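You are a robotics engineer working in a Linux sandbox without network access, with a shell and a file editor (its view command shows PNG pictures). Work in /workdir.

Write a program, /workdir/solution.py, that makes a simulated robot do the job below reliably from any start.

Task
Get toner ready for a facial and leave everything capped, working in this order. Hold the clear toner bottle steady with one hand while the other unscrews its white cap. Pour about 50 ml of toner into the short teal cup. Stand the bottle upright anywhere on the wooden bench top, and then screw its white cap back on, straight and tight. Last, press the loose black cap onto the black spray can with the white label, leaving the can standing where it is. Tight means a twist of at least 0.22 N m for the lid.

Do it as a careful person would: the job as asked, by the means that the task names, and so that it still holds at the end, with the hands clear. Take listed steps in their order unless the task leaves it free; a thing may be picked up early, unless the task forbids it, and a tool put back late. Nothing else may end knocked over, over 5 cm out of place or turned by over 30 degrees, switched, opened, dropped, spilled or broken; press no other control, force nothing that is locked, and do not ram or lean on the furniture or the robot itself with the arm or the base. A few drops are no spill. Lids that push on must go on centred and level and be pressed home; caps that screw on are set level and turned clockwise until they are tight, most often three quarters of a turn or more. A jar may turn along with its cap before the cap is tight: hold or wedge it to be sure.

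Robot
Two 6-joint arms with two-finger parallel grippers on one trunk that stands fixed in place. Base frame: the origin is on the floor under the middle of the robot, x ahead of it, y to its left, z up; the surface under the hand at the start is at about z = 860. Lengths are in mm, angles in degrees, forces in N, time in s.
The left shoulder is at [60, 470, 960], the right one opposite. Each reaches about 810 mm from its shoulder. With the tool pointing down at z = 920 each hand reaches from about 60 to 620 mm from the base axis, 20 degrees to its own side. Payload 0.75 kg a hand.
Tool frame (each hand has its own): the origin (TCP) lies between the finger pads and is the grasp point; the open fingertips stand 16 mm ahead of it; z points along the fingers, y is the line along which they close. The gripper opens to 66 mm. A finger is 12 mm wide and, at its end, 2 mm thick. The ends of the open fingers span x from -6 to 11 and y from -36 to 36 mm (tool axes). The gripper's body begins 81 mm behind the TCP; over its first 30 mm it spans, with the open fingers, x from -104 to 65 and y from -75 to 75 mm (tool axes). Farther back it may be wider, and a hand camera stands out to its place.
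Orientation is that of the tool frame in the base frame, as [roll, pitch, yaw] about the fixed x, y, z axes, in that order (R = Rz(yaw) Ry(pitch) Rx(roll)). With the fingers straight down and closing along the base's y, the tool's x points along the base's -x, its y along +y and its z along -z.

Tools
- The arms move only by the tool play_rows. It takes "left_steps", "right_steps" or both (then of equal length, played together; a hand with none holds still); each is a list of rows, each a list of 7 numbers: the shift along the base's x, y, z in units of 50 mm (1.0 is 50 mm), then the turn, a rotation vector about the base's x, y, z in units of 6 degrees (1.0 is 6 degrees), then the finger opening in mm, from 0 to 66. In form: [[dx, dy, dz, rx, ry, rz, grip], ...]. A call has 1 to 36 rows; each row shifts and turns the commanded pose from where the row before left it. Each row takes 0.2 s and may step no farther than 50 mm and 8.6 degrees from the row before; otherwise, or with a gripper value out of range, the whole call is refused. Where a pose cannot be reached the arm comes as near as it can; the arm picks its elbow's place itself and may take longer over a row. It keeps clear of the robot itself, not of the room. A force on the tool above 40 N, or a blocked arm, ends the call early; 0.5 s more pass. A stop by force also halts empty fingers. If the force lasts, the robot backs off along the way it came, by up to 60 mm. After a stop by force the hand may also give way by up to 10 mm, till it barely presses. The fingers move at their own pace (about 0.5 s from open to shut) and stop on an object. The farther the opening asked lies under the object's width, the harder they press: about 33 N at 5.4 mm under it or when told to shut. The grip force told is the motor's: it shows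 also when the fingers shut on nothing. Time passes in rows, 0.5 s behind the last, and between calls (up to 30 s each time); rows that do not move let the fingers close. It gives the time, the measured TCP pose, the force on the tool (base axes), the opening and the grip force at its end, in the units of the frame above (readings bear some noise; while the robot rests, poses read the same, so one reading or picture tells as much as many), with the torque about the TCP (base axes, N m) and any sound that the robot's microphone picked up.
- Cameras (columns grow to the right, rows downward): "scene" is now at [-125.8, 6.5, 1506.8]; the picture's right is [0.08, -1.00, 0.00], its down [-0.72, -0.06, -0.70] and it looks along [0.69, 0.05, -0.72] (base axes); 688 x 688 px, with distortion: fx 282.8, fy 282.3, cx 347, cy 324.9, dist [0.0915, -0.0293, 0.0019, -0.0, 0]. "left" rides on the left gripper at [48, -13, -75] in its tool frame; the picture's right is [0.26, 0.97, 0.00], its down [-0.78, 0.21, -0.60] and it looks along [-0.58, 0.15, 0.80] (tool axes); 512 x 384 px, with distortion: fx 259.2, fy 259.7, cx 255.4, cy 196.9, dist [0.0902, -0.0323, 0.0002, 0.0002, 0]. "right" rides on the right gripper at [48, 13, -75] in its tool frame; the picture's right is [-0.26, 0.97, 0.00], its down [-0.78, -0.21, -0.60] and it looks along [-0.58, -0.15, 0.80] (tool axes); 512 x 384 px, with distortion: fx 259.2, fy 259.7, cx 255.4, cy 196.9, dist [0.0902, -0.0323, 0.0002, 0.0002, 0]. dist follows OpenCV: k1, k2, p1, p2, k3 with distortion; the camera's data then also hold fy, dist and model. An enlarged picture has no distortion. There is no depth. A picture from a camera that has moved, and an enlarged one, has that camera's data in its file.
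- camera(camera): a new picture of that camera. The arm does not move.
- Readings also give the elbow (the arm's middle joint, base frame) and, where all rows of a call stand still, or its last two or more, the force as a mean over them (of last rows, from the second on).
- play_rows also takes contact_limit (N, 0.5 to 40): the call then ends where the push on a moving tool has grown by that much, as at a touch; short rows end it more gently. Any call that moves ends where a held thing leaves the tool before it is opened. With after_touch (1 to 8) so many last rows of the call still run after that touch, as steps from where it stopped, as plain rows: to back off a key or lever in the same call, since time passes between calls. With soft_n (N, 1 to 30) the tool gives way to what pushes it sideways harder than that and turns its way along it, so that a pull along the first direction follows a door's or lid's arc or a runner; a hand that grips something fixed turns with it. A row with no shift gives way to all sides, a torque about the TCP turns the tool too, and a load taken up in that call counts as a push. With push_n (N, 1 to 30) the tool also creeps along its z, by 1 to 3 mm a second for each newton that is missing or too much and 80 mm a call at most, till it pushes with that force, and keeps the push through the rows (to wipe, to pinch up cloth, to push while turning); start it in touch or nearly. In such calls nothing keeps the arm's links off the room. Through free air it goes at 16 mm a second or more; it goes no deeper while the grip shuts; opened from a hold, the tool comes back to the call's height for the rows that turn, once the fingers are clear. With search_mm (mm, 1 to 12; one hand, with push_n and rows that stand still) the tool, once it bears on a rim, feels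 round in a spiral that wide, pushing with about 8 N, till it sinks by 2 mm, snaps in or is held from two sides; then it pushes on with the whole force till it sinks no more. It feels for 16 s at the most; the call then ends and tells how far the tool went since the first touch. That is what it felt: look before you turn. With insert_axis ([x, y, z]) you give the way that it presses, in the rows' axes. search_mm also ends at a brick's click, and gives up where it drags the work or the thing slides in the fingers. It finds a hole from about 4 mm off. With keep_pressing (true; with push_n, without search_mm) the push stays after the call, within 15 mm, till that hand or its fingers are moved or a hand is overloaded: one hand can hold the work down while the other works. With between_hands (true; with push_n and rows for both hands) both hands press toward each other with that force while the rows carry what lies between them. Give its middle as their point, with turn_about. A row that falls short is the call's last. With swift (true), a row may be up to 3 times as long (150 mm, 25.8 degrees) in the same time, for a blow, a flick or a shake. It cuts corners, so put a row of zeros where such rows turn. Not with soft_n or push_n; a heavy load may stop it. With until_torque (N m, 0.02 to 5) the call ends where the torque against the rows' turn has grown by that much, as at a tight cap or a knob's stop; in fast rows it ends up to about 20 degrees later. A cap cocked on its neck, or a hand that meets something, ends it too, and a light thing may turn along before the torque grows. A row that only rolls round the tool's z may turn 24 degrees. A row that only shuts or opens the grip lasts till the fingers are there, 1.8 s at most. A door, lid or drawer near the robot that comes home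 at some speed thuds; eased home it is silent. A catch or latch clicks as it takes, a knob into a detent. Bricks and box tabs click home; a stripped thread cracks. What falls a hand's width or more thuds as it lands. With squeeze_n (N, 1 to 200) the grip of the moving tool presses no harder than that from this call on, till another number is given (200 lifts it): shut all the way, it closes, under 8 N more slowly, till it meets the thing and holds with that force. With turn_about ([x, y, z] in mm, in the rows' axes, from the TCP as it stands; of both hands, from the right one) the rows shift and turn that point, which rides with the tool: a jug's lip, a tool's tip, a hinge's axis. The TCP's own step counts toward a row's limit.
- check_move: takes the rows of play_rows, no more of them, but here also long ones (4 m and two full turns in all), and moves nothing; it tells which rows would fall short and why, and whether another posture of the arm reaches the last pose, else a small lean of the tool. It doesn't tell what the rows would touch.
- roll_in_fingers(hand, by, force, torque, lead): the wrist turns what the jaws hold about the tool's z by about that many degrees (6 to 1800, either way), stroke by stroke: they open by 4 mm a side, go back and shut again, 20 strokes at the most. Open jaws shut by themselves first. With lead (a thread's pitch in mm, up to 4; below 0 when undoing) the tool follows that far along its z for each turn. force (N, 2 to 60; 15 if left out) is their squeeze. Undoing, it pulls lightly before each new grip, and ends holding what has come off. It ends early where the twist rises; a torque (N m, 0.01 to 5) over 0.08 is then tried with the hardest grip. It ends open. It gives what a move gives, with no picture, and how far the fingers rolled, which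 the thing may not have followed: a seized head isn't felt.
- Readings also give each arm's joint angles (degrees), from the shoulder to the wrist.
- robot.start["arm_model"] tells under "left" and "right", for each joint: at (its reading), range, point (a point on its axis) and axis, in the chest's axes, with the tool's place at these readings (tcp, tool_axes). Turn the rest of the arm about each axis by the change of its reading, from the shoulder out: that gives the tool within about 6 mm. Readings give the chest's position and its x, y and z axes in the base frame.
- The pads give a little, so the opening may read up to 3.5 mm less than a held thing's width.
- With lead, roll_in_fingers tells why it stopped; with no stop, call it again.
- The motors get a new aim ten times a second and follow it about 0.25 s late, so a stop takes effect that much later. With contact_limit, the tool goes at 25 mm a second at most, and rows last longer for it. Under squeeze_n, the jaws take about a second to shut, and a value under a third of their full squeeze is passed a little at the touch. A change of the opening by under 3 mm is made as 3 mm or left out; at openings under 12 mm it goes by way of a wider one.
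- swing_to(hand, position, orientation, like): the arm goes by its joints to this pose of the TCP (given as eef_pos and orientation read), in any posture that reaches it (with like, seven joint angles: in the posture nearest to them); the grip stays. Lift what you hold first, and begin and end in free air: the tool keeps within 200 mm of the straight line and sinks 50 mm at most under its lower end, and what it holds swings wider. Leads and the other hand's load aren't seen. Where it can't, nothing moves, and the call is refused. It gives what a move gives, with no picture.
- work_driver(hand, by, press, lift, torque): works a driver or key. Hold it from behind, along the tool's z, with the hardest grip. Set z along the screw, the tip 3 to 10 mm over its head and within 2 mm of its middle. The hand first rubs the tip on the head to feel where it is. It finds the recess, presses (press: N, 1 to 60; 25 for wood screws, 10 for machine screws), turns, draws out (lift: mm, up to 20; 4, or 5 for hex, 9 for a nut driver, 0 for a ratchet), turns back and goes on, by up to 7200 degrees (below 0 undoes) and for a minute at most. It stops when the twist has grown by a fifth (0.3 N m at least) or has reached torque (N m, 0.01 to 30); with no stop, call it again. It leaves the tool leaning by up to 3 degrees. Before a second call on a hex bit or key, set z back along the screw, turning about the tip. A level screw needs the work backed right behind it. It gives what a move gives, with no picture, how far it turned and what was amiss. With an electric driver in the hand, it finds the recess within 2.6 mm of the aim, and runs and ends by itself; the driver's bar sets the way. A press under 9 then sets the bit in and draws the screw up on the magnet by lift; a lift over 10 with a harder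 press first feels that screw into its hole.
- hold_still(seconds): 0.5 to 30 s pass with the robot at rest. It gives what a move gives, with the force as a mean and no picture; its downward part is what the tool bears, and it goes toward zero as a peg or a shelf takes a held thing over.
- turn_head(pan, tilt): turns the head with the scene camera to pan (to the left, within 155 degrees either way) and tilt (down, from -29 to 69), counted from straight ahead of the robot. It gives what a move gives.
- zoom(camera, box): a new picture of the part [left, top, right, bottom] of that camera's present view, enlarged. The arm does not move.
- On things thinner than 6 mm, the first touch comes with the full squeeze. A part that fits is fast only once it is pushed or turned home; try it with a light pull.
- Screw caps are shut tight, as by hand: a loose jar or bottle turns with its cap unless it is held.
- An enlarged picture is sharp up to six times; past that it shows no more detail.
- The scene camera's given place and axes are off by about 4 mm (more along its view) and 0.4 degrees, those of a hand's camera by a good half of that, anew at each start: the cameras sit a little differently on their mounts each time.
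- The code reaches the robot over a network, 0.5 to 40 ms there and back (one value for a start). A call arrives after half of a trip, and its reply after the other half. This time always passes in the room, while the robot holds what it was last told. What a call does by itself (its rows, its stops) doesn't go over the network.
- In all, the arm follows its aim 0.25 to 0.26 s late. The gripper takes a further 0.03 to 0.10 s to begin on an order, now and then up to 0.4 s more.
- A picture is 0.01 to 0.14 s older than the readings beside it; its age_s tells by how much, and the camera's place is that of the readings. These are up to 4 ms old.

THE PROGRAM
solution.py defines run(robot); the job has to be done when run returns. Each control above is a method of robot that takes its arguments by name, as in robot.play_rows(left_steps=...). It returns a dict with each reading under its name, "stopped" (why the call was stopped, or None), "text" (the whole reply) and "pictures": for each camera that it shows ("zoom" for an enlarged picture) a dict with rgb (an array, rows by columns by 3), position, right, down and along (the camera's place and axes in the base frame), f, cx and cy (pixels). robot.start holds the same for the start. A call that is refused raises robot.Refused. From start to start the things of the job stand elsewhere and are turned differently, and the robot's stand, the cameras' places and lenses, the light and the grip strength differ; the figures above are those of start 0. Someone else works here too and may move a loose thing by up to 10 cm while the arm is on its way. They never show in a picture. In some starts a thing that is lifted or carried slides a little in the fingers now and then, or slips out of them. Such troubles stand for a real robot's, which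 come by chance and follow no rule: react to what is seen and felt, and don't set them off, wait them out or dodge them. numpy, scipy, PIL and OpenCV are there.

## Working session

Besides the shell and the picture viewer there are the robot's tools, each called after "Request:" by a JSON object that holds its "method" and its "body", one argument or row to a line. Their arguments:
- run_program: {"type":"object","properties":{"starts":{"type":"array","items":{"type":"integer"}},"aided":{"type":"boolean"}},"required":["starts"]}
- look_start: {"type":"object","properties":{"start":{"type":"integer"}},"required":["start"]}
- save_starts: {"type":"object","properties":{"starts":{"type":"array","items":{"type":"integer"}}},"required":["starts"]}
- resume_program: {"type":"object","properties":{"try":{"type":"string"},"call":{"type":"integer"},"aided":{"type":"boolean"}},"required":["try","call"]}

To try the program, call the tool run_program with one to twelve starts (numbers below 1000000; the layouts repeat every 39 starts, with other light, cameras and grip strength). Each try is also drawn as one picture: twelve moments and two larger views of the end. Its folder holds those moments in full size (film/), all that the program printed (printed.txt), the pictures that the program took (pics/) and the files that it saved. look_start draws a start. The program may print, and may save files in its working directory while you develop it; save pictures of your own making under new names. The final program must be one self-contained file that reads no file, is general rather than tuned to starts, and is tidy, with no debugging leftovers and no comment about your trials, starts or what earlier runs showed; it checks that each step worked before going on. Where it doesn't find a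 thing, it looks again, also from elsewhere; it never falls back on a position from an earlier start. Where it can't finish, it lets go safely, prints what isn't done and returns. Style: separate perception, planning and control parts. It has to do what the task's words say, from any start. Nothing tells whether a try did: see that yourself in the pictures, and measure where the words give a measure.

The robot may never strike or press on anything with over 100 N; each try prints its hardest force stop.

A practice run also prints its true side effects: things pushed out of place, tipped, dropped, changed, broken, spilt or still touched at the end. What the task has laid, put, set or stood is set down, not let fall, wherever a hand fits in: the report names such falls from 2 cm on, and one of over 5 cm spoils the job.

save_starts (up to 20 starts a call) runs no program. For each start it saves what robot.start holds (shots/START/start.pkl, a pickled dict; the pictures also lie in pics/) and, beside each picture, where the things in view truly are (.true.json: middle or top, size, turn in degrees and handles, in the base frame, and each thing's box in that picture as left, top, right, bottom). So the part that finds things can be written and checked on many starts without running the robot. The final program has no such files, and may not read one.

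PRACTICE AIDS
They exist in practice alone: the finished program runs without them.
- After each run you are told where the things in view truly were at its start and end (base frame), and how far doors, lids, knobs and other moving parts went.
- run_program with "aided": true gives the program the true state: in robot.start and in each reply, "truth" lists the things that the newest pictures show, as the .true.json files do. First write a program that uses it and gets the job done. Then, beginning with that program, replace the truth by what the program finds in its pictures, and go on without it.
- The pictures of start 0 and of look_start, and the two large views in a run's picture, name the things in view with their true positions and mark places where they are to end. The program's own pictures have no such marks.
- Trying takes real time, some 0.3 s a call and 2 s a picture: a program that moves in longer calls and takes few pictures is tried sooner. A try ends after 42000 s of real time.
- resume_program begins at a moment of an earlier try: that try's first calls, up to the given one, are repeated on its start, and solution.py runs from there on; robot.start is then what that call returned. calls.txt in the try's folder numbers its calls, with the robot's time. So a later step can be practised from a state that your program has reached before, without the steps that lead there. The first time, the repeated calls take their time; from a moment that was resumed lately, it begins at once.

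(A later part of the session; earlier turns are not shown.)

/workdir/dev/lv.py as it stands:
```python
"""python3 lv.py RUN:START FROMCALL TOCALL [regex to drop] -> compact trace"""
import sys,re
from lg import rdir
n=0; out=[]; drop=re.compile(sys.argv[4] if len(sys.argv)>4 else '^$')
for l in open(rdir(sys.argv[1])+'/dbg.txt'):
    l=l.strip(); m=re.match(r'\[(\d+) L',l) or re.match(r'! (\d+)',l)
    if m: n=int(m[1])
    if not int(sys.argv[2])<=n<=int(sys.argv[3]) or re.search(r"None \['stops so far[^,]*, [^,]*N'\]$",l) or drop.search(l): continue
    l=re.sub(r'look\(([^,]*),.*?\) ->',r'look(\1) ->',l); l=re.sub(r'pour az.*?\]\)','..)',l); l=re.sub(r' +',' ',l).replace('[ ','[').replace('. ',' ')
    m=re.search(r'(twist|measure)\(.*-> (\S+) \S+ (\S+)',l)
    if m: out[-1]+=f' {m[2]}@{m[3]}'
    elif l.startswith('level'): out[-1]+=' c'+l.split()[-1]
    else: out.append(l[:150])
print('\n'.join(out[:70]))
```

Request:
{"method": "run_program", "body": {
  "starts": [14,21,22,19,23,24,25,26,27,28,29,30],
  "aided": true
}}

```text
start 14: the program ran to its end; ended at 467 s after 446 calls; force stops 0; side effects: none; picture: runs/042_start14/film.png
truly, at the start (base frame, mm): toner bottle middle [470.0, 48.0, 929.0], turned -4.0 degrees; mixing cup middle [512.0, 272.0, 895.0], turned 87.0 degrees; care bench top top [710.0, 170.0, 860.0], turned -90.0 degrees; deodorant can middle [561.0, 27.0, 921.0], turned -51.0 degrees; lid middle [470.0, 48.0, 992.0], turned -4.0 degrees; deodorant can cap middle [430.0, -100.0, 884.0], turned -90.0 degrees; measuring jug middle [646.0, 223.0, 920.0], turned -80.0 degrees
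truly, at the end (base frame, mm): toner bottle middle [337.0, -83.0, 929.0], turned -26.0 degrees; mixing cup middle [512.0, 272.0, 895.0], turned 87.0 degrees; deodorant can middle [562.0, 27.0, 921.0], turned -51.0 degrees
truly, parts that move: battery tester switch turns from -7 (shut) to 7 (open) degrees: -7 at the start, -7 to -7 on the way, -7 at the end; battery tester bay spring contact slides from 0 (shut) to 3 (open) mm: -0 at the start, -0 to -0 on the way, -0 at the end; right bench top drawer slides from 0 (shut) to 343 (open) mm: 0 at the start, 0 to 0 on the way, 0 at the end; wax warmer dial turns from 0 (shut) to 180 (open) degrees: 0 at the start, 0 to 0 on the way, 0 at the end; right bench second drawer slides from 0 (shut) to 343 (open) mm: 0 at the start, 0 to 0 on the way, 0 at the end; electric toothbrush button slides from 0 (shut) to 3 (open) mm: -0 at the start, -0 to -0 on the way, -0 at the end; battery charger switch turns from -7 (shut) to 7 (open) degrees: -7 at the start, -7 to -7 on the way, -7 at the end; ultraviolet steriliser start button slides from 0 (shut) to 3 (open) mm: -0 at the start, -0 to -0 on the way, -0 at the end
Done: about 52 ml of toner are in the cup, and bottle and can are capped.

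start 21: the program ran to its end; ended at 514 s after 505 calls; force stops 0; side effects: none; picture: runs/042_start21/film.png
truly, at the start (base frame, mm): toner bottle middle [325.0, 266.0, 929.0], turned -81.0 degrees; mixing cup middle [312.0, 416.0, 895.0], turned 73.0 degrees; care bench top top [660.0, 220.0, 860.0], turned -90.0 degrees; deodorant can middle [470.0, 92.0, 921.0], turned 69.0 degrees; lid middle [325.0, 266.0, 992.0], turned -81.0 degrees; measuring jug middle [596.0, 273.0, 920.0], turned -80.0 degrees; cleaning sponge middle [545.0, -580.0, 877.0]; battery middle [650.0, 383.0, 885.0], turned -90.0 degrees; battery middle [650.0, 351.0, 885.0], turned -90.0 degrees; battery middle [650.0, 415.0, 885.0], turned -90.0 degrees; battery middle [650.0, 319.0, 885.0], turned -90.0 degrees; battery tester switch middle [662.0, 482.0, 884.0], turned to -7.0 degrees (shut -7.0, open 7.0); rinsing beaker middle [610.0, 130.0, 910.0], turned -90.0 degrees; right bench top drawer middle [438.0, -430.0, 736.0], slid to 0.0 (shut 0.0, open 343.0)
truly, at the end (base frame, mm): toner bottle middle [290.0, -205.0, 929.0], turned -107.0 degrees; mixing cup middle [312.0, 416.0, 895.0], turned 73.0 degrees; care bench top top [660.0, 220.0, 860.0], turned -90.0 degrees; deodorant can middle [466.0, 93.0, 921.0], turned 70.0 degrees; lid middle [290.0, -205.0, 993.0], turned 158.0 degrees; cleaning sponge middle [545.0, -580.0, 877.0]
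truly, parts that move: battery tester switch turns from -7 (shut) to 7 (open) degrees: -7 at the start, -7 to -7 on the way, -7 at the end; right bench top drawer slides from 0 (shut) to 343 (open) mm: 0 at the start, 0 to 0 on the way, 0 at the end; battery tester bay spring contact slides from 0 (shut) to 3 (open) mm: -0 at the start, -0 to -0 on the way, -0 at the end; wax warmer dial turns from 0 (shut) to 180 (open) degrees: 0 at the start, 0 to 0 on the way, 0 at the end; right bench second drawer slides from 0 (shut) to 343 (open) mm: 0 at the start, 0 to 0 on the way, 0 at the end; left bench top drawer slides from 0 (shut) to 343 (open) mm: 0 at the start, 0 to 0 on the way, 0 at the end
Done: about 51 ml of toner are in the cup, and bottle and can are capped.

start 22: the program ran to its end; ended at 466 s after 455 calls; force stops 0; side effects: none; picture: runs/042_start22/film.png
truly, at the start (base frame, mm): toner bottle middle [302.0, 182.0, 929.0], turned 42.0 degrees; mixing cup middle [369.0, 339.0, 895.0], turned 67.0 degrees; deodorant can middle [427.0, 50.0, 921.0], turned -64.0 degrees; lid middle [302.0, 182.0, 992.0], turned 42.0 degrees; measuring jug middle [596.0, 173.0, 920.0], turned -80.0 degrees; battery middle [650.0, 315.0, 885.0], turned -90.0 degrees; battery middle [650.0, 283.0, 885.0], turned -90.0 degrees; battery middle [650.0, 251.0, 885.0], turned -90.0 degrees; battery middle [650.0, 219.0, 885.0], turned -90.0 degrees; battery tester switch middle [662.0, 382.0, 884.0], turned to -7.0 degrees (shut -7.0, open 7.0); deodorant can cap middle [380.0, -150.0, 884.0], turned -90.0 degrees; cleaning sponge middle [545.0, -680.0, 877.0]; face cloth middle [633.0, -442.0, 863.0], its own corners [[526.0, -345.0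, 865.0], [534.0, -542.0, 863.0], [733.0, -535.0, 863.0], [725.0, -338.0, 864.0]], 100% lying open; right bench top drawer middle [438.0, -530.0, 736.0], slid to 0.0 (shut 0.0, open 343.0)
truly, at the end (base frame, mm): toner bottle middle [305.0, -79.0, 929.0], turned 15.0 degrees; mixing cup middle [369.0, 339.0, 895.0], turned 67.0 degrees; deodorant can middle [430.0, 48.0, 921.0], turned -64.0 degrees; cleaning sponge middle [545.0, -680.0, 877.0]
truly, parts that move: battery tester switch turns from -7 (shut) to 7 (open) degrees: -7 at the start, -7 to -7 on the way, -7 at the end; right bench top drawer slides from 0 (shut) to 343 (open) mm: 0 at the start, 0 to 0 on the way, 0 at the end; battery tester bay spring contact slides from 0 (shut) to 3 (open) mm: -0 at the start, -0 to -0 on the way, -0 at the end; wax warmer dial turns from 0 (shut) to 180 (open) degrees: 0 at the start, 0 to 0 on the way, 0 at the end; electric toothbrush button slides from 0 (shut) to 3 (open) mm: -0 at the start, -0 to -0 on the way, -0 at the end; right bench second drawer slides from 0 (shut) to 343 (open) mm: 0 at the start, 0 to 0 on the way, 0 at the end; left bench top drawer slides from 0 (shut) to 343 (open) mm: 0 at the start, 0 to 0 on the way, 0 at the end
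Done: about 51 ml of toner are in the cup, and bottle and can are capped.

start 19: the program ran to its end; ended at 502 s after 471 calls; force stops 0; side effects: none; picture: runs/042_start19/film.png
truly, at the start (base frame, mm): toner bottle middle [275.0, 181.0, 929.0], turned 105.0 degrees; mixing cup middle [464.0, 439.0, 895.0], turned -137.0 degrees; care bench top top [660.0, 220.0, 860.0], turned -90.0 degrees; deodorant can middle [492.0, 157.0, 921.0], turned -111.0 degrees; lid middle [275.0, 181.0, 992.0], turned 105.0 degrees; measuring jug middle [596.0, 273.0, 920.0], turned -80.0 degrees; battery middle [650.0, 415.0, 885.0], turned -90.0 degrees; cleaning sponge middle [545.0, -580.0, 877.0]; battery middle [650.0, 383.0, 885.0], turned -90.0 degrees; battery tester switch middle [662.0, 482.0, 884.0], turned to -7.0 degrees (shut -7.0, open 7.0); battery middle [650.0, 351.0, 885.0], turned -90.0 degrees; battery middle [650.0, 319.0, 885.0], turned -90.0 degrees; battery tester middle [690.0, 500.0, 876.0], turned -90.0 degrees; right bench top drawer middle [438.0, -430.0, 736.0], slid to 0.0 (shut 0.0, open 343.0)
truly, at the end (base frame, mm): toner bottle middle [302.0, -218.0, 929.0], turned 116.0 degrees; mixing cup middle [464.0, 439.0, 895.0], turned -137.0 degrees; deodorant can middle [494.0, 158.0, 921.0], turned -111.0 degrees; lid middle [302.0, -218.0, 993.0], turned -7.0 degrees; cleaning sponge middle [545.0, -580.0, 877.0]
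truly, parts that move: battery tester switch turns from -7 (shut) to 7 (open) degrees: -7 at the start, -7 to -7 on the way, -7 at the end; right bench top drawer slides from 0 (shut) to 343 (open) mm: 0 at the start, 0 to 0 on the way, 0 at the end; battery tester bay spring contact slides from 0 (shut) to 3 (open) mm: -0 at the start, -0 to -0 on the way, -0 at the end; wax warmer dial turns from 0 (shut) to 180 (open) degrees: 0 at the start, 0 to 0 on the way, 0 at the end; right bench second drawer slides from 0 (shut) to 343 (open) mm: 0 at the start, 0 to 0 on the way, 0 at the end; ultraviolet steriliser start button slides from 0 (shut) to 3 (open) mm: -0 at the start, -0 to -0 on the way, -0 at the end; battery charger switch turns from -7 (shut) to 7 (open) degrees: -7 at the start, -7 to -7 on the way, -7 at the end
Done: about 54 ml of toner are in the cup, and bottle and can are capped.

start 23: the program ran to its end; ended at 916 s after 739 calls; force stops 0; side effects: deodorant can tipped; powder brush was pushed out of place; deodorant can was pushed out of place; blush brush was pushed out of place; wax spatula was pushed out of place; blue flannel was pushed out of place; picture: runs/042_start23/film.png
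truly, at the start (base frame, mm): toner bottle middle [425.0, 265.0, 929.0], turned 152.0 degrees; mixing cup middle [572.0, 338.0, 895.0], turned -138.0 degrees; deodorant can middle [479.0, -16.0, 921.0], turned -4.0 degrees; lid middle [425.0, 265.0, 992.0], turned 152.0 degrees; measuring jug middle [596.0, 173.0, 920.0], turned -80.0 degrees; cleaning sponge middle [545.0, -680.0, 877.0]; deodorant can cap middle [380.0, -150.0, 884.0], turned -90.0 degrees; face cloth middle [633.0, -442.0, 863.0], its own corners [[526.0, -345.0, 865.0], [534.0, -542.0, 863.0], [733.0, -535.0, 863.0], [725.0, -338.0, 864.0]], 100% lying open; rinsing beaker middle [610.0, 30.0, 910.0], turned -90.0 degrees; battery middle [650.0, 219.0, 885.0], turned -90.0 degrees; battery middle [650.0, 251.0, 885.0], turned -90.0 degrees; right bench top drawer middle [438.0, -530.0, 736.0], slid to 0.0 (shut 0.0, open 343.0)
truly, at the end (base frame, mm): toner bottle middle [310.0, -58.0, 929.0], turned 125.0 degrees; mixing cup middle [572.0, 338.0, 895.0], turned -139.0 degrees; deodorant can middle [522.0, -171.0, 882.0], turned -57.0 degrees; cleaning sponge middle [545.0, -680.0, 877.0]
truly, parts that move: right bench top drawer slides from 0 (shut) to 343 (open) mm: 0 at the start, 0 to 0 on the way, 0 at the end; battery tester bay spring contact slides from 0 (shut) to 3 (open) mm: -0 at the start, -0 to -0 on the way, -0 at the end; battery tester switch turns from -7 (shut) to 7 (open) degrees: -7 at the start, -7 to -7 on the way, -7 at the end; wax warmer dial turns from 0 (shut) to 180 (open) degrees: 0 at the start, 0 to 0 on the way, 0 at the end; electric toothbrush button slides from 0 (shut) to 3 (open) mm: -0 at the start, -0 to -0 on the way, -0 at the end; right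 bench second drawer slides from 0 (shut) to 343 (open) mm: 0 at the start, 0 to 0 on the way, 0 at the end; ultraviolet steriliser start button slides from 0 (shut) to 3 (open) mm: -0 at the start, -0 to -0 on the way, -0 at the end; battery charger switch turns from -7 (shut) to 7 (open) degrees: -7 at the start, -7 to -7 on the way, -7 at the end
cap_can: the black cap does not snap onto the can
cap_can: the black cap is not to be found
cap_can: the spray can is not to be found
cap_can: the spray can is not to be found
Not done: pressing the black cap onto the can.

start 24: the program ran to its end; ended at 532 s after 603 calls; force stops 0; side effects: none; picture: runs/042_start24/film.png
truly, at the start (base frame, mm): toner bottle middle [373.0, 184.0, 929.0], turned 71.0 degrees; mixing cup middle [627.0, 331.0, 895.0], turned -73.0 degrees; care bench top top [710.0, 120.0, 860.0], turned -90.0 degrees; deodorant can middle [424.0, 57.0, 921.0], turned -95.0 degrees; lid middle [373.0, 184.0, 992.0], turned 71.0 degrees; deodorant can cap middle [430.0, -150.0, 884.0], turned -90.0 degrees; measuring jug middle [646.0, 173.0, 920.0], turned -80.0 degrees; rinsing beaker middle [660.0, 30.0, 910.0], turned -90.0 degrees
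truly, at the end (base frame, mm): toner bottle middle [341.0, -97.0, 929.0], turned 62.0 degrees; mixing cup middle [627.0, 331.0, 895.0], turned -73.0 degrees; deodorant can middle [424.0, 57.0, 921.0], turned -94.0 degrees
truly, parts that move: battery tester bay spring contact slides from 0 (shut) to 3 (open) mm: -0 at the start, -0 to -0 on the way, -0 at the end; battery tester switch turns from -7 (shut) to 7 (open) degrees: -7 at the start, -7 to -7 on the way, -7 at the end; right bench top drawer slides from 0 (shut) to 343 (open) mm: 0 at the start, 0 to 0 on the way, 0 at the end; right bench second drawer slides from 0 (shut) to 343 (open) mm: 0 at the start, 0 to 0 on the way, 0 at the end; battery charger switch turns from -7 (shut) to 7 (open) degrees: -7 at the start, -7 to -7 on the way, -7 at the end; ultraviolet steriliser start button slides from 0 (shut) to 3 (open) mm: -0 at the start, -0 to -0 on the way, -0 at the end; electric toothbrush button slides from 0 (shut) to 3 (open) mm: -0 at the start, -0 to -0 on the way, -0 at the end; wax warmer dial turns from 0 (shut) to 180 (open) degrees: 0 at the start, 0 to 0 on the way, 0 at the end
Done: about 57 ml of toner are in the cup, and bottle and can are capped.

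start 25: the program ran to its end; ended at 471 s after 463 calls; force stops 0; side effects: none; picture: runs/042_start25/film.png
truly, at the start (base frame, mm): toner bottle middle [330.0, 25.0, 929.0], turned 179.0 degrees; mixing cup middle [338.0, 179.0, 895.0], turned -100.0 degrees; care bench top top [660.0, 70.0, 860.0], turned -90.0 degrees; deodorant can middle [435.0, -96.0, 921.0], turned -106.0 degrees; lid middle [330.0, 25.0, 992.0], turned 179.0 degrees; deodorant can cap middle [380.0, -200.0, 884.0], turned -90.0 degrees; measuring jug middle [596.0, 123.0, 920.0], turned -80.0 degrees; rinsing beaker middle [610.0, -20.0, 910.0], turned -90.0 degrees; wax spatula middle [600.0, -165.0, 861.0], turned -94.0 degrees
truly, at the end (base frame, mm): toner bottle middle [318.0, -76.0, 929.0], turned 172.0 degrees; mixing cup middle [338.0, 179.0, 895.0], turned -100.0 degrees; deodorant can middle [434.0, -97.0, 921.0], turned -107.0 degrees
truly, parts that move: battery tester bay spring contact slides from 0 (shut) to 3 (open) mm: -0 at the start, -0 to -0 on the way, -0 at the end; battery tester switch turns from -7 (shut) to 7 (open) degrees: -7 at the start, -7 to -7 on the way, -7 at the end; right bench top drawer slides from 0 (shut) to 343 (open) mm: 0 at the start, 0 to 0 on the way, 0 at the end; wax warmer dial turns from 0 (shut) to 180 (open) degrees: 0 at the start, 0 to 0 on the way, 0 at the end; right bench second drawer slides from 0 (shut) to 343 (open) mm: 0 at the start, 0 to 0 on the way, 0 at the end; electric toothbrush button slides from 0 (shut) to 3 (open) mm: -0 at the start, -0 to -0 on the way, -0 at the end; battery charger switch turns from -7 (shut) to 7 (open) degrees: -7 at the start, -7 to -7 on the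 way, -7 at the end
Done: about 50 ml of toner are in the cup, and bottle and can are capped.

start 26: the program ran to its end; ended at 488 s after 459 calls; force stops 0; side effects: none; picture: runs/042_start26/film.png
truly, at the start (base frame, mm): toner bottle middle [316.0, 267.0, 929.0], turned -75.0 degrees; mixing cup middle [548.0, 460.0, 895.0], turned -129.0 degrees; deodorant can middle [386.0, 31.0, 921.0], turned -122.0 degrees; lid middle [316.0, 267.0, 992.0], turned -75.0 degrees; battery middle [650.0, 365.0, 885.0], turned -90.0 degrees; battery tester switch middle [662.0, 432.0, 884.0], turned to -7.0 degrees (shut -7.0, open 7.0); battery middle [650.0, 333.0, 885.0], turned -90.0 degrees; measuring jug middle [596.0, 223.0, 920.0], turned -80.0 degrees; battery middle [650.0, 301.0, 885.0], turned -90.0 degrees; cleaning sponge middle [545.0, -630.0, 877.0]; battery tester middle [690.0, 450.0, 876.0], turned -90.0 degrees; battery middle [650.0, 269.0, 885.0], turned -90.0 degrees; comb middle [582.0, 690.0, 862.0], turned -95.0 degrees; right bench top drawer middle [438.0, -480.0, 736.0], slid to 0.0 (shut 0.0, open 343.0)
truly, at the end (base frame, mm): toner bottle middle [293.0, -117.0, 929.0], turned -48.0 degrees; mixing cup middle [548.0, 460.0, 895.0], turned -129.0 degrees; deodorant can middle [386.0, 32.0, 921.0], turned -122.0 degrees; cleaning sponge middle [545.0, -630.0, 877.0]
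truly, parts that move: battery tester switch turns from -7 (shut) to 7 (open) degrees: -7 at the start, -7 to -7 on the way, -7 at the end; right bench top drawer slides from 0 (shut) to 343 (open) mm: 0 at the start, 0 to 0 on the way, 0 at the end; battery tester bay spring contact slides from 0 (shut) to 3 (open) mm: -0 at the start, -0 to -0 on the way, -0 at the end; wax warmer dial turns from 0 (shut) to 180 (open) degrees: 0 at the start, 0 to 0 on the way, 0 at the end; electric toothbrush button slides from 0 (shut) to 3 (open) mm: -0 at the start, -0 to -0 on the way, -0 at the end; right bench second drawer slides from 0 (shut) to 343 (open) mm: 0 at the start, 0 to 0 on the way, 0 at the end; ultraviolet steriliser start button slides from 0 (shut) to 3 (open) mm: -0 at the start, -0 to -0 on the way, -0 at the end; left bench top drawer slides from 0 (shut) to 343 (open) mm: 0 at the start, 0 to 0 on the way, 0 at the end
Done: about 50 ml of toner are in the cup, and bottle and can are capped.

start 27: the program ran to its end; ended at 453 s after 416 calls; force stops 0; side effects: none; picture: runs/042_start27/film.png
truly, at the start (base frame, mm): toner bottle middle [396.0, 188.0, 929.0], turned 152.0 degrees; mixing cup middle [383.0, 299.0, 895.0], turned -158.0 degrees; deodorant can middle [456.0, 62.0, 921.0], turned -72.0 degrees; lid middle [396.0, 188.0, 992.0], turned 152.0 degrees; measuring jug middle [596.0, 223.0, 920.0], turned -80.0 degrees; cleaning sponge middle [545.0, -630.0, 877.0]; deodorant can cap middle [380.0, -100.0, 884.0], turned -90.0 degrees; rinsing beaker middle [610.0, 80.0, 910.0], turned -90.0 degrees; right bench top drawer middle [438.0, -480.0, 736.0], slid to 0.0 (shut 0.0, open 343.0); battery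 middle [650.0, 269.0, 885.0], turned -90.0 degrees
truly, at the end (base frame, mm): toner bottle middle [292.0, -36.0, 929.0], turned 85.0 degrees; mixing cup middle [383.0, 299.0, 895.0], turned -158.0 degrees; deodorant can middle [457.0, 63.0, 921.0], turned -72.0 degrees; cleaning sponge middle [545.0, -630.0, 877.0]
truly, parts that move: right bench top drawer slides from 0 (shut) to 343 (open) mm: 0 at the start, 0 to 0 on the way, 0 at the end; battery tester switch turns from -7 (shut) to 7 (open) degrees: -7 at the start, -7 to -7 on the way, -7 at the end; battery tester bay spring contact slides from 0 (shut) to 3 (open) mm: -0 at the start, -0 to -0 on the way, -0 at the end; wax warmer dial turns from 0 (shut) to 180 (open) degrees: 0 at the start, 0 to 0 on the way, 0 at the end; electric toothbrush button slides from 0 (shut) to 3 (open) mm: -0 at the start, -0 to -0 on the way, -0 at the end; right bench second drawer slides from 0 (shut) to 343 (open) mm: 0 at the start, 0 to 0 on the way, 0 at the end; battery charger switch turns from -7 (shut) to 7 (open) degrees: -7 at the start, -7 to -7 on the way, -7 at the end
Done: about 50 ml of toner are in the cup, and bottle and can are capped.

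start 28: the program ran to its end; ended at 446 s after 415 calls; force stops 0; side effects: none; picture: runs/042_start28/film.png
truly, at the start (base frame, mm): toner bottle middle [333.0, 244.0, 929.0], turned 161.0 degrees; mixing cup middle [519.0, 396.0, 895.0], turned -173.0 degrees; deodorant can middle [492.0, -140.0, 921.0], turned -101.0 degrees; lid middle [333.0, 244.0, 992.0], turned 161.0 degrees; measuring jug middle [596.0, 173.0, 920.0], turned -80.0 degrees; deodorant can cap middle [380.0, -150.0, 884.0], turned -90.0 degrees; cleaning sponge middle [545.0, -680.0, 877.0]; rinsing beaker middle [610.0, 30.0, 910.0], turned -90.0 degrees; battery middle [650.0, 219.0, 885.0], turned -90.0 degrees; battery middle [650.0, 251.0, 885.0], turned -90.0 degrees; battery middle [650.0, 283.0, 885.0], turned -90.0 degrees; face cloth middle [633.0, -442.0, 863.0], its own corners [[526.0, -345.0, 865.0], [534.0, -542.0, 863.0], [733.0, -535.0, 863.0], [725.0, -338.0, 864.0]], 100% lying open; right bench top drawer middle [438.0, -530.0, 736.0], slid to 0.0 (shut 0.0, open 343.0)
truly, at the end (base frame, mm): toner bottle middle [311.0, -62.0, 929.0], turned 110.0 degrees; mixing cup middle [519.0, 396.0, 895.0], turned -173.0 degrees; deodorant can middle [494.0, -140.0, 921.0], turned -101.0 degrees; cleaning sponge middle [545.0, -680.0, 877.0]
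truly, parts that move: right bench top drawer slides from 0 (shut) to 343 (open) mm: 0 at the start, 0 to 0 on the way, 0 at the end; battery tester bay spring contact slides from 0 (shut) to 3 (open) mm: -0 at the start, -0 to -0 on the way, -0 at the end; battery tester switch turns from -7 (shut) to 7 (open) degrees: -7 at the start, -7 to -7 on the way, -7 at the end; wax warmer dial turns from 0 (shut) to 180 (open) degrees: 0 at the start, 0 to 0 on the way, 0 at the end; electric toothbrush button slides from 0 (shut) to 3 (open) mm: -0 at the start, -0 to -0 on the way, -0 at the end; right bench second drawer slides from 0 (shut) to 343 (open) mm: 0 at the start, 0 to 0 on the way, 0 at the end; ultraviolet steriliser start button slides from 0 (shut) to 3 (open) mm: -0 at the start, -0 to -0 on the way, -0 at the end; battery charger switch turns from -7 (shut) to 7 (open) degrees: -7 at the start, -7 to -7 on the way, -7 at the end
Done: about 50 ml of toner are in the cup, and bottle and can are capped.

start 29: the program ran to its end; ended at 459 s after 442 calls; force stops 0; side effects: none; picture: runs/042_start29/film.png
truly, at the start (base frame, mm): toner bottle middle [371.0, 163.0, 929.0], turned -52.0 degrees; mixing cup middle [557.0, 372.0, 895.0], turned 163.0 degrees; deodorant can middle [466.0, -96.0, 921.0], turned -2.0 degrees; lid middle [371.0, 163.0, 992.0], turned -52.0 degrees; deodorant can cap middle [380.0, -150.0, 884.0], turned -90.0 degrees; measuring jug middle [596.0, 173.0, 920.0], turned -80.0 degrees; rinsing beaker middle [610.0, 30.0, 910.0], turned -90.0 degrees; wax spatula middle [600.0, -115.0, 861.0], turned -94.0 degrees; battery middle [650.0, 219.0, 885.0], turned -90.0 degrees; battery middle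 [650.0, 251.0, 885.0], turned -90.0 degrees
truly, at the end (base frame, mm): toner bottle middle [304.0, -60.0, 929.0], turned -57.0 degrees; mixing cup middle [557.0, 372.0, 895.0], turned 163.0 degrees; deodorant can middle [467.0, -97.0, 921.0], turned -2.0 degrees; cleaning sponge middle [545.0, -680.0, 877.0]
truly, parts that move: battery tester bay spring contact slides from 0 (shut) to 3 (open) mm: -0 at the start, -0 to -0 on the way, -0 at the end; battery tester switch turns from -7 (shut) to 7 (open) degrees: -7 at the start, -7 to -7 on the way, -7 at the end; wax warmer dial turns from 0 (shut) to 180 (open) degrees: 0 at the start, 0 to 0 on the way, 0 at the end; right bench top drawer slides from 0 (shut) to 343 (open) mm: 0 at the start, 0 to 0 on the way, 0 at the end; right bench second drawer slides from 0 (shut) to 343 (open) mm: 0 at the start, 0 to 0 on the way, 0 at the end; battery charger switch turns from -7 (shut) to 7 (open) degrees: -7 at the start, -7 to -7 on the way, -7 at the end; ultraviolet steriliser start button slides from 0 (shut) to 3 (open) mm: -0 at the start, -0 to -0 on the way, -0 at the end; brush washer button button slides from 0 (shut) to 3 (open) mm: -0 at the start, -0 to -0 on the way, -0 at the end
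Done: about 50 ml of toner are in the cup, and bottle and can are capped.

start 30: the program ran to its end; ended at 493 s after 472 calls; force stops 0; side effects: none; picture: runs/042_start30/film.png
truly, at the start (base frame, mm): toner bottle middle [325.0, -2.0, 929.0], turned -14.0 degrees; mixing cup middle [459.0, 471.0, 895.0], turned 101.0 degrees; care bench top top [660.0, 120.0, 860.0], turned -90.0 degrees; deodorant can middle [443.0, -38.0, 921.0], turned -92.0 degrees; lid middle [325.0, -2.0, 992.0], turned -14.0 degrees; deodorant can cap middle [380.0, -150.0, 884.0], turned -90.0 degrees; measuring jug middle [596.0, 173.0, 920.0], turned -80.0 degrees; rinsing beaker middle [610.0, 30.0, 910.0], turned -90.0 degrees; wax spatula middle [600.0, -115.0, 861.0], turned -94.0 degrees
truly, at the end (base frame, mm): toner bottle middle [292.0, -62.0, 929.0], turned -14.0 degrees; mixing cup middle [459.0, 471.0, 895.0], turned 101.0 degrees; deodorant can middle [443.0, -39.0, 921.0], turned -92.0 degrees; cleaning sponge middle [545.0, -680.0, 877.0]
truly, parts that move: battery tester bay spring contact slides from 0 (shut) to 3 (open) mm: -0 at the start, -0 to -0 on the way, -0 at the end; battery tester switch turns from -7 (shut) to 7 (open) degrees: -7 at the start, -7 to -7 on the way, -7 at the end; wax warmer dial turns from 0 (shut) to 180 (open) degrees: 0 at the start, 0 to 0 on the way, 0 at the end; electric toothbrush button slides from 0 (shut) to 3 (open) mm: -0 at the start, -0 to -0 on the way, -0 at the end; right bench top drawer slides from 0 (shut) to 343 (open) mm: 0 at the start, 0 to 0 on the way, 0 at the end; right bench second drawer slides from 0 (shut) to 343 (open) mm: 0 at the start, 0 to 0 on the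 way, 0 at the end; left bench top drawer slides from 0 (shut) to 343 (open) mm: 0 at the start, 0 to 0 on the way, 0 at the end; ultraviolet steriliser start button slides from 0 (shut) to 3 (open) mm: -0 at the start, -0 to -0 on the way, -0 at the end
Done: about 50 ml of toner are in the cup, and bottle and can are capped.
```

```bash
cd /workdir/dev; python3 sm.py 42 | cut -c1-200
```

```text
14 ml 51.74 tilt (87, 93) seat 133 133 133 126 126 126 tw 0.31 0.37 0.41 strokes 1 finds 0 snap 1 lid [0, 0]124.0 t0 cap [0, 0]90.0 t0 end 446 466.5 
19 ml 53.59 tilt (90, 94) seat 136 136 136 136 136 130 130 130 126 126 126 tw 0.34 0.37 0.47 strokes 1 finds 0 snap 1 lid [0, 0]124.0 t0 cap [0, 0]90.0 t0 end 471 501.9 
21 ml 51.21 tilt (86, 92) seat 137 137 137 137 137 138 138 138 138 138 132 132 132 126 126 126 tw 0.28 0.38 0.34 strokes 1 finds 2 snap 1 lid [0, 0]124.0 t0 cap [0, 0]90.0 t0 end 505 514.2 
22 ml 50.68 tilt (85, 89) seat 131 131 131 126 126 126 tw 0.28 0.36 0.39 strokes 1 finds 0 snap 1 lid [0, 0]124.0 t0 cap [0, 0]90.0 t0 end 455 465.9 
23 ml 49.37 tilt (88, 90) seat 131 131 131 126 126 126 tw 0.33 0.38 0.40 strokes 1 finds 5 snap 3 lid [0, 0]124.0 t0 cap [46, 29]-7.0 t90 end 739 916.0 
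       EXC fit_cap Trouble('the black cap does not snap onto the can')
       EXC set_down Trouble('the black cap is not to be found')
       EXC fetch_cap Trouble('the spray can is not to be found')
       EXC fetch_cap Trouble('the spray can is not to be found')
24 ml 57.32 tilt (86, 91) seat 129 129 129 126 126 126 tw 0.30 0.37 0.41 strokes 1 finds 0 snap 1 lid [0, 0]124.0 t0 cap [0, 0]90.0 t0 end 603 531.9 
25 ml 49.89 tilt (87, 91) seat 138 138 138 138 138 137 136 136 136 136 131 131 131 126 126 126 tw 0.33 0.37 0.43 strokes 1 finds 0 snap 1 lid [0, 0]124.0 t0 cap [0, 0]90.0 t0 end 463 470.3 
26 ml 49.89 tilt (88, 90) seat 137 137 137 137 137 131 131 131 127 127 127 tw 0.30 0.36 0.37 strokes 1 finds 0 snap 1 lid [0, 0]124.0 t0 cap [0, 0]90.0 t0 end 459 488.0 
27 ml 50.42 tilt (86, 89) seat 128 128 128 125 125 125 tw 0.32 0.38 0.43 strokes 1 finds 0 snap 1 lid [0, 0]124.0 t0 cap [0, 0]90.0 t0 end 416 452.9 
28 ml 50.42 tilt (86, 90) seat 131 131 131 126 126 126 tw 0.26 0.38 0.39 strokes 1 finds 0 snap 1 lid [0, 0]124.0 t0 cap [0, 0]90.0 t0 end 415 445.7 
29 ml 50.42 tilt (86, 89) seat 139 139 139 139 139 131 131 131 126 126 126 tw 0.32 0.36 0.41 strokes 1 finds 0 snap 1 lid [0, 0]124.0 t0 cap [0, 0]90.0 t0 end 442 458.9 
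30 ml 50.42 tilt (88, 89) seat 136 137 137 137 137 138 138 138 138 138 132 132 132 126 126 126 tw 0.30 0.35 0.42 strokes 1 finds 0 snap 1 lid [0, 0]124.0 t0 cap [0, 0]90.0 t0 end 472 492.6 
```

```bash
cd /workdir/dev; n=$(grep -m1 "fit_cap" ../runs/042_start23/dbg.txt | sed 's/.*\[\([0-9]*\) L.*/\1/'); python3 lv.py 42:23 $((n-30)) $((n+135)) "release" | awk '/lean/{n++; if(n%2) next} {print}' | cut -c1-165 | head -64
```

```text
[475 L206 t422] cap_can()
[475 L206 t422] let_go()
[484 L206 t440] fetch_cap()
L208 look(spray can) -> [477.9 -16.9 0 ] true[479 -16 61.]
L210 look(black cap) -> [378.7 -150.9 -0 ] true[380 -150 24.]
L210 take_cap() -> right q[29 -0 121 47 39 -77.] [378.7 -150.9 34 ] az75
[488 L210 t440] take(black cap,.)
L212 look(black cap) -> [378.8 -150.9 -0 ] true[380 -150 24.]
L212 take_cap() -> right q[29 -0 121 47 39 -77.] [378.8 -150.9 34 ] az75
L214 look(black cap) -> [378.7 -150.9 -0 ] true[380 -150 24.]
L214 close(right,black cap) -> None right [378.6 -151.9 35.4] F[5.9 4.1 -0.5] w42.7 ff33.5
[503 L214 t457] lift(right)
[504 L214 t458] fit_cap(right)
L216 look(spray can) -> [477.8 -17 0 ] true[479 -16 61.]
L216 cap_over_can(right) -> right q[46 27 63 3 51 -2.] [477.1 -17.7 126.9] az47
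L218 look(spray can) -> [477.8 -16.9 0 ] true[479 -16 61.]
L219 look_at_part(black cap's rim,[477.9 -16.2 135.8],(black cap),.) -> None true[479 -15 151.]
! 519 play_rows None ['heard: snap']
[524 L219 t477] lift(right,42.50)
EXC fit_cap Trouble('the black cap does not snap onto the can')
EXC cap_can Trouble('the black cap does not snap onto the can')
[525 L219 t479] let_go()
[525 L219 t479] set_down(right,.)
L220 doubtful(.) -> (spray can)
L221 look(spray can) -> [499.8 -17.7 0 ] true[480 -15 98.]
L221 put_aside(right) -> right q[32 35 71 4 36 -2.] [588.1 -120.5 35.4] az34
L222 doubtful(.) -> (spray can)
L223 look(spray can) -> None true[574 -91 64.]
[532 L223 t484] find(spray can)
L224 search(spray can,(.),([499.8 -17.7 860 ])) -> None
L225 look(spray can) -> None true[692 -393 64.]
L233 search(spray can,.,.) -> [682.7 -390.5 0 ]
L234 look(spray can) -> [682.8 -390.6 0 ] true[691 -393 64.]
L234 put_aside(right) -> right q[32 30 80 4 32 -2.] [568.1 -140.5 35.4] az33
L238 look(black cap) -> None true[568 -142 22.]
[555 L238 t509] find(black cap)
L239 search(black cap,(.),([570.1 -140.5 860 ])) -> None
L240 look(black cap) -> None true[568 -142 22.]
L248 search(black cap,.,.) -> None
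[567 L248 t516] find_by_hand(black cap)
L249 search(black cap,(.),([393.6 692.1 860 ]),200) -> None
L250 search(black cap,(.),([677 550.3 860 ]),200) -> None
L251 search(black cap,(.),([451 461 860.]),200) -> None
L252 search(black cap,(.),([426.9 -65.3 860 ]),200) -> None
L253 search(black cap,(.),([370.3 -33.9 860 ]),200) -> None
L254 search(black cap,(.),([470.3 133.2 860 ]),200) -> None
L256 search(black cap,(.),([558.8 9 860 ]),200) -> None
L257 search(black cap,(.),([403.2 39.7 860 ]),200) -> None
L258 search(black cap,(.),([398.5 -692.9 860 ]),200) -> None
L259 search(black cap,(.),([674.4 -551.6 860 ]),200) -> None
L260 search(black cap,(.),([452.4 -459.9 860 ]),200) -> None
L261 search(black cap,(.),([424.3 64.3 860 ]),200) -> None
L262 search(black cap,(.),([369 31.3 860 ]),200) -> None
L263 search(black cap,(.),([471.2 -134 860 ]),200) -> None
L265 search(black cap,(.),([565.2 -5.2 860 ]),200) -> None
L266 search(black cap,(.),([404.4 -39.7 860 ]),200) -> None
EXC set_down Trouble('the black cap is not to be found')
EXC let_go Trouble('the black cap is not to be found')
[611 L266 t648] let_go()
[612 L266 t650] cap_can()
[612 L266 t650] let_go()
[612 L266 t650] fetch_cap()
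L267 doubtful(.) -> (black cap)
L268 look(black cap) -> None true[568 -142 22.]
```

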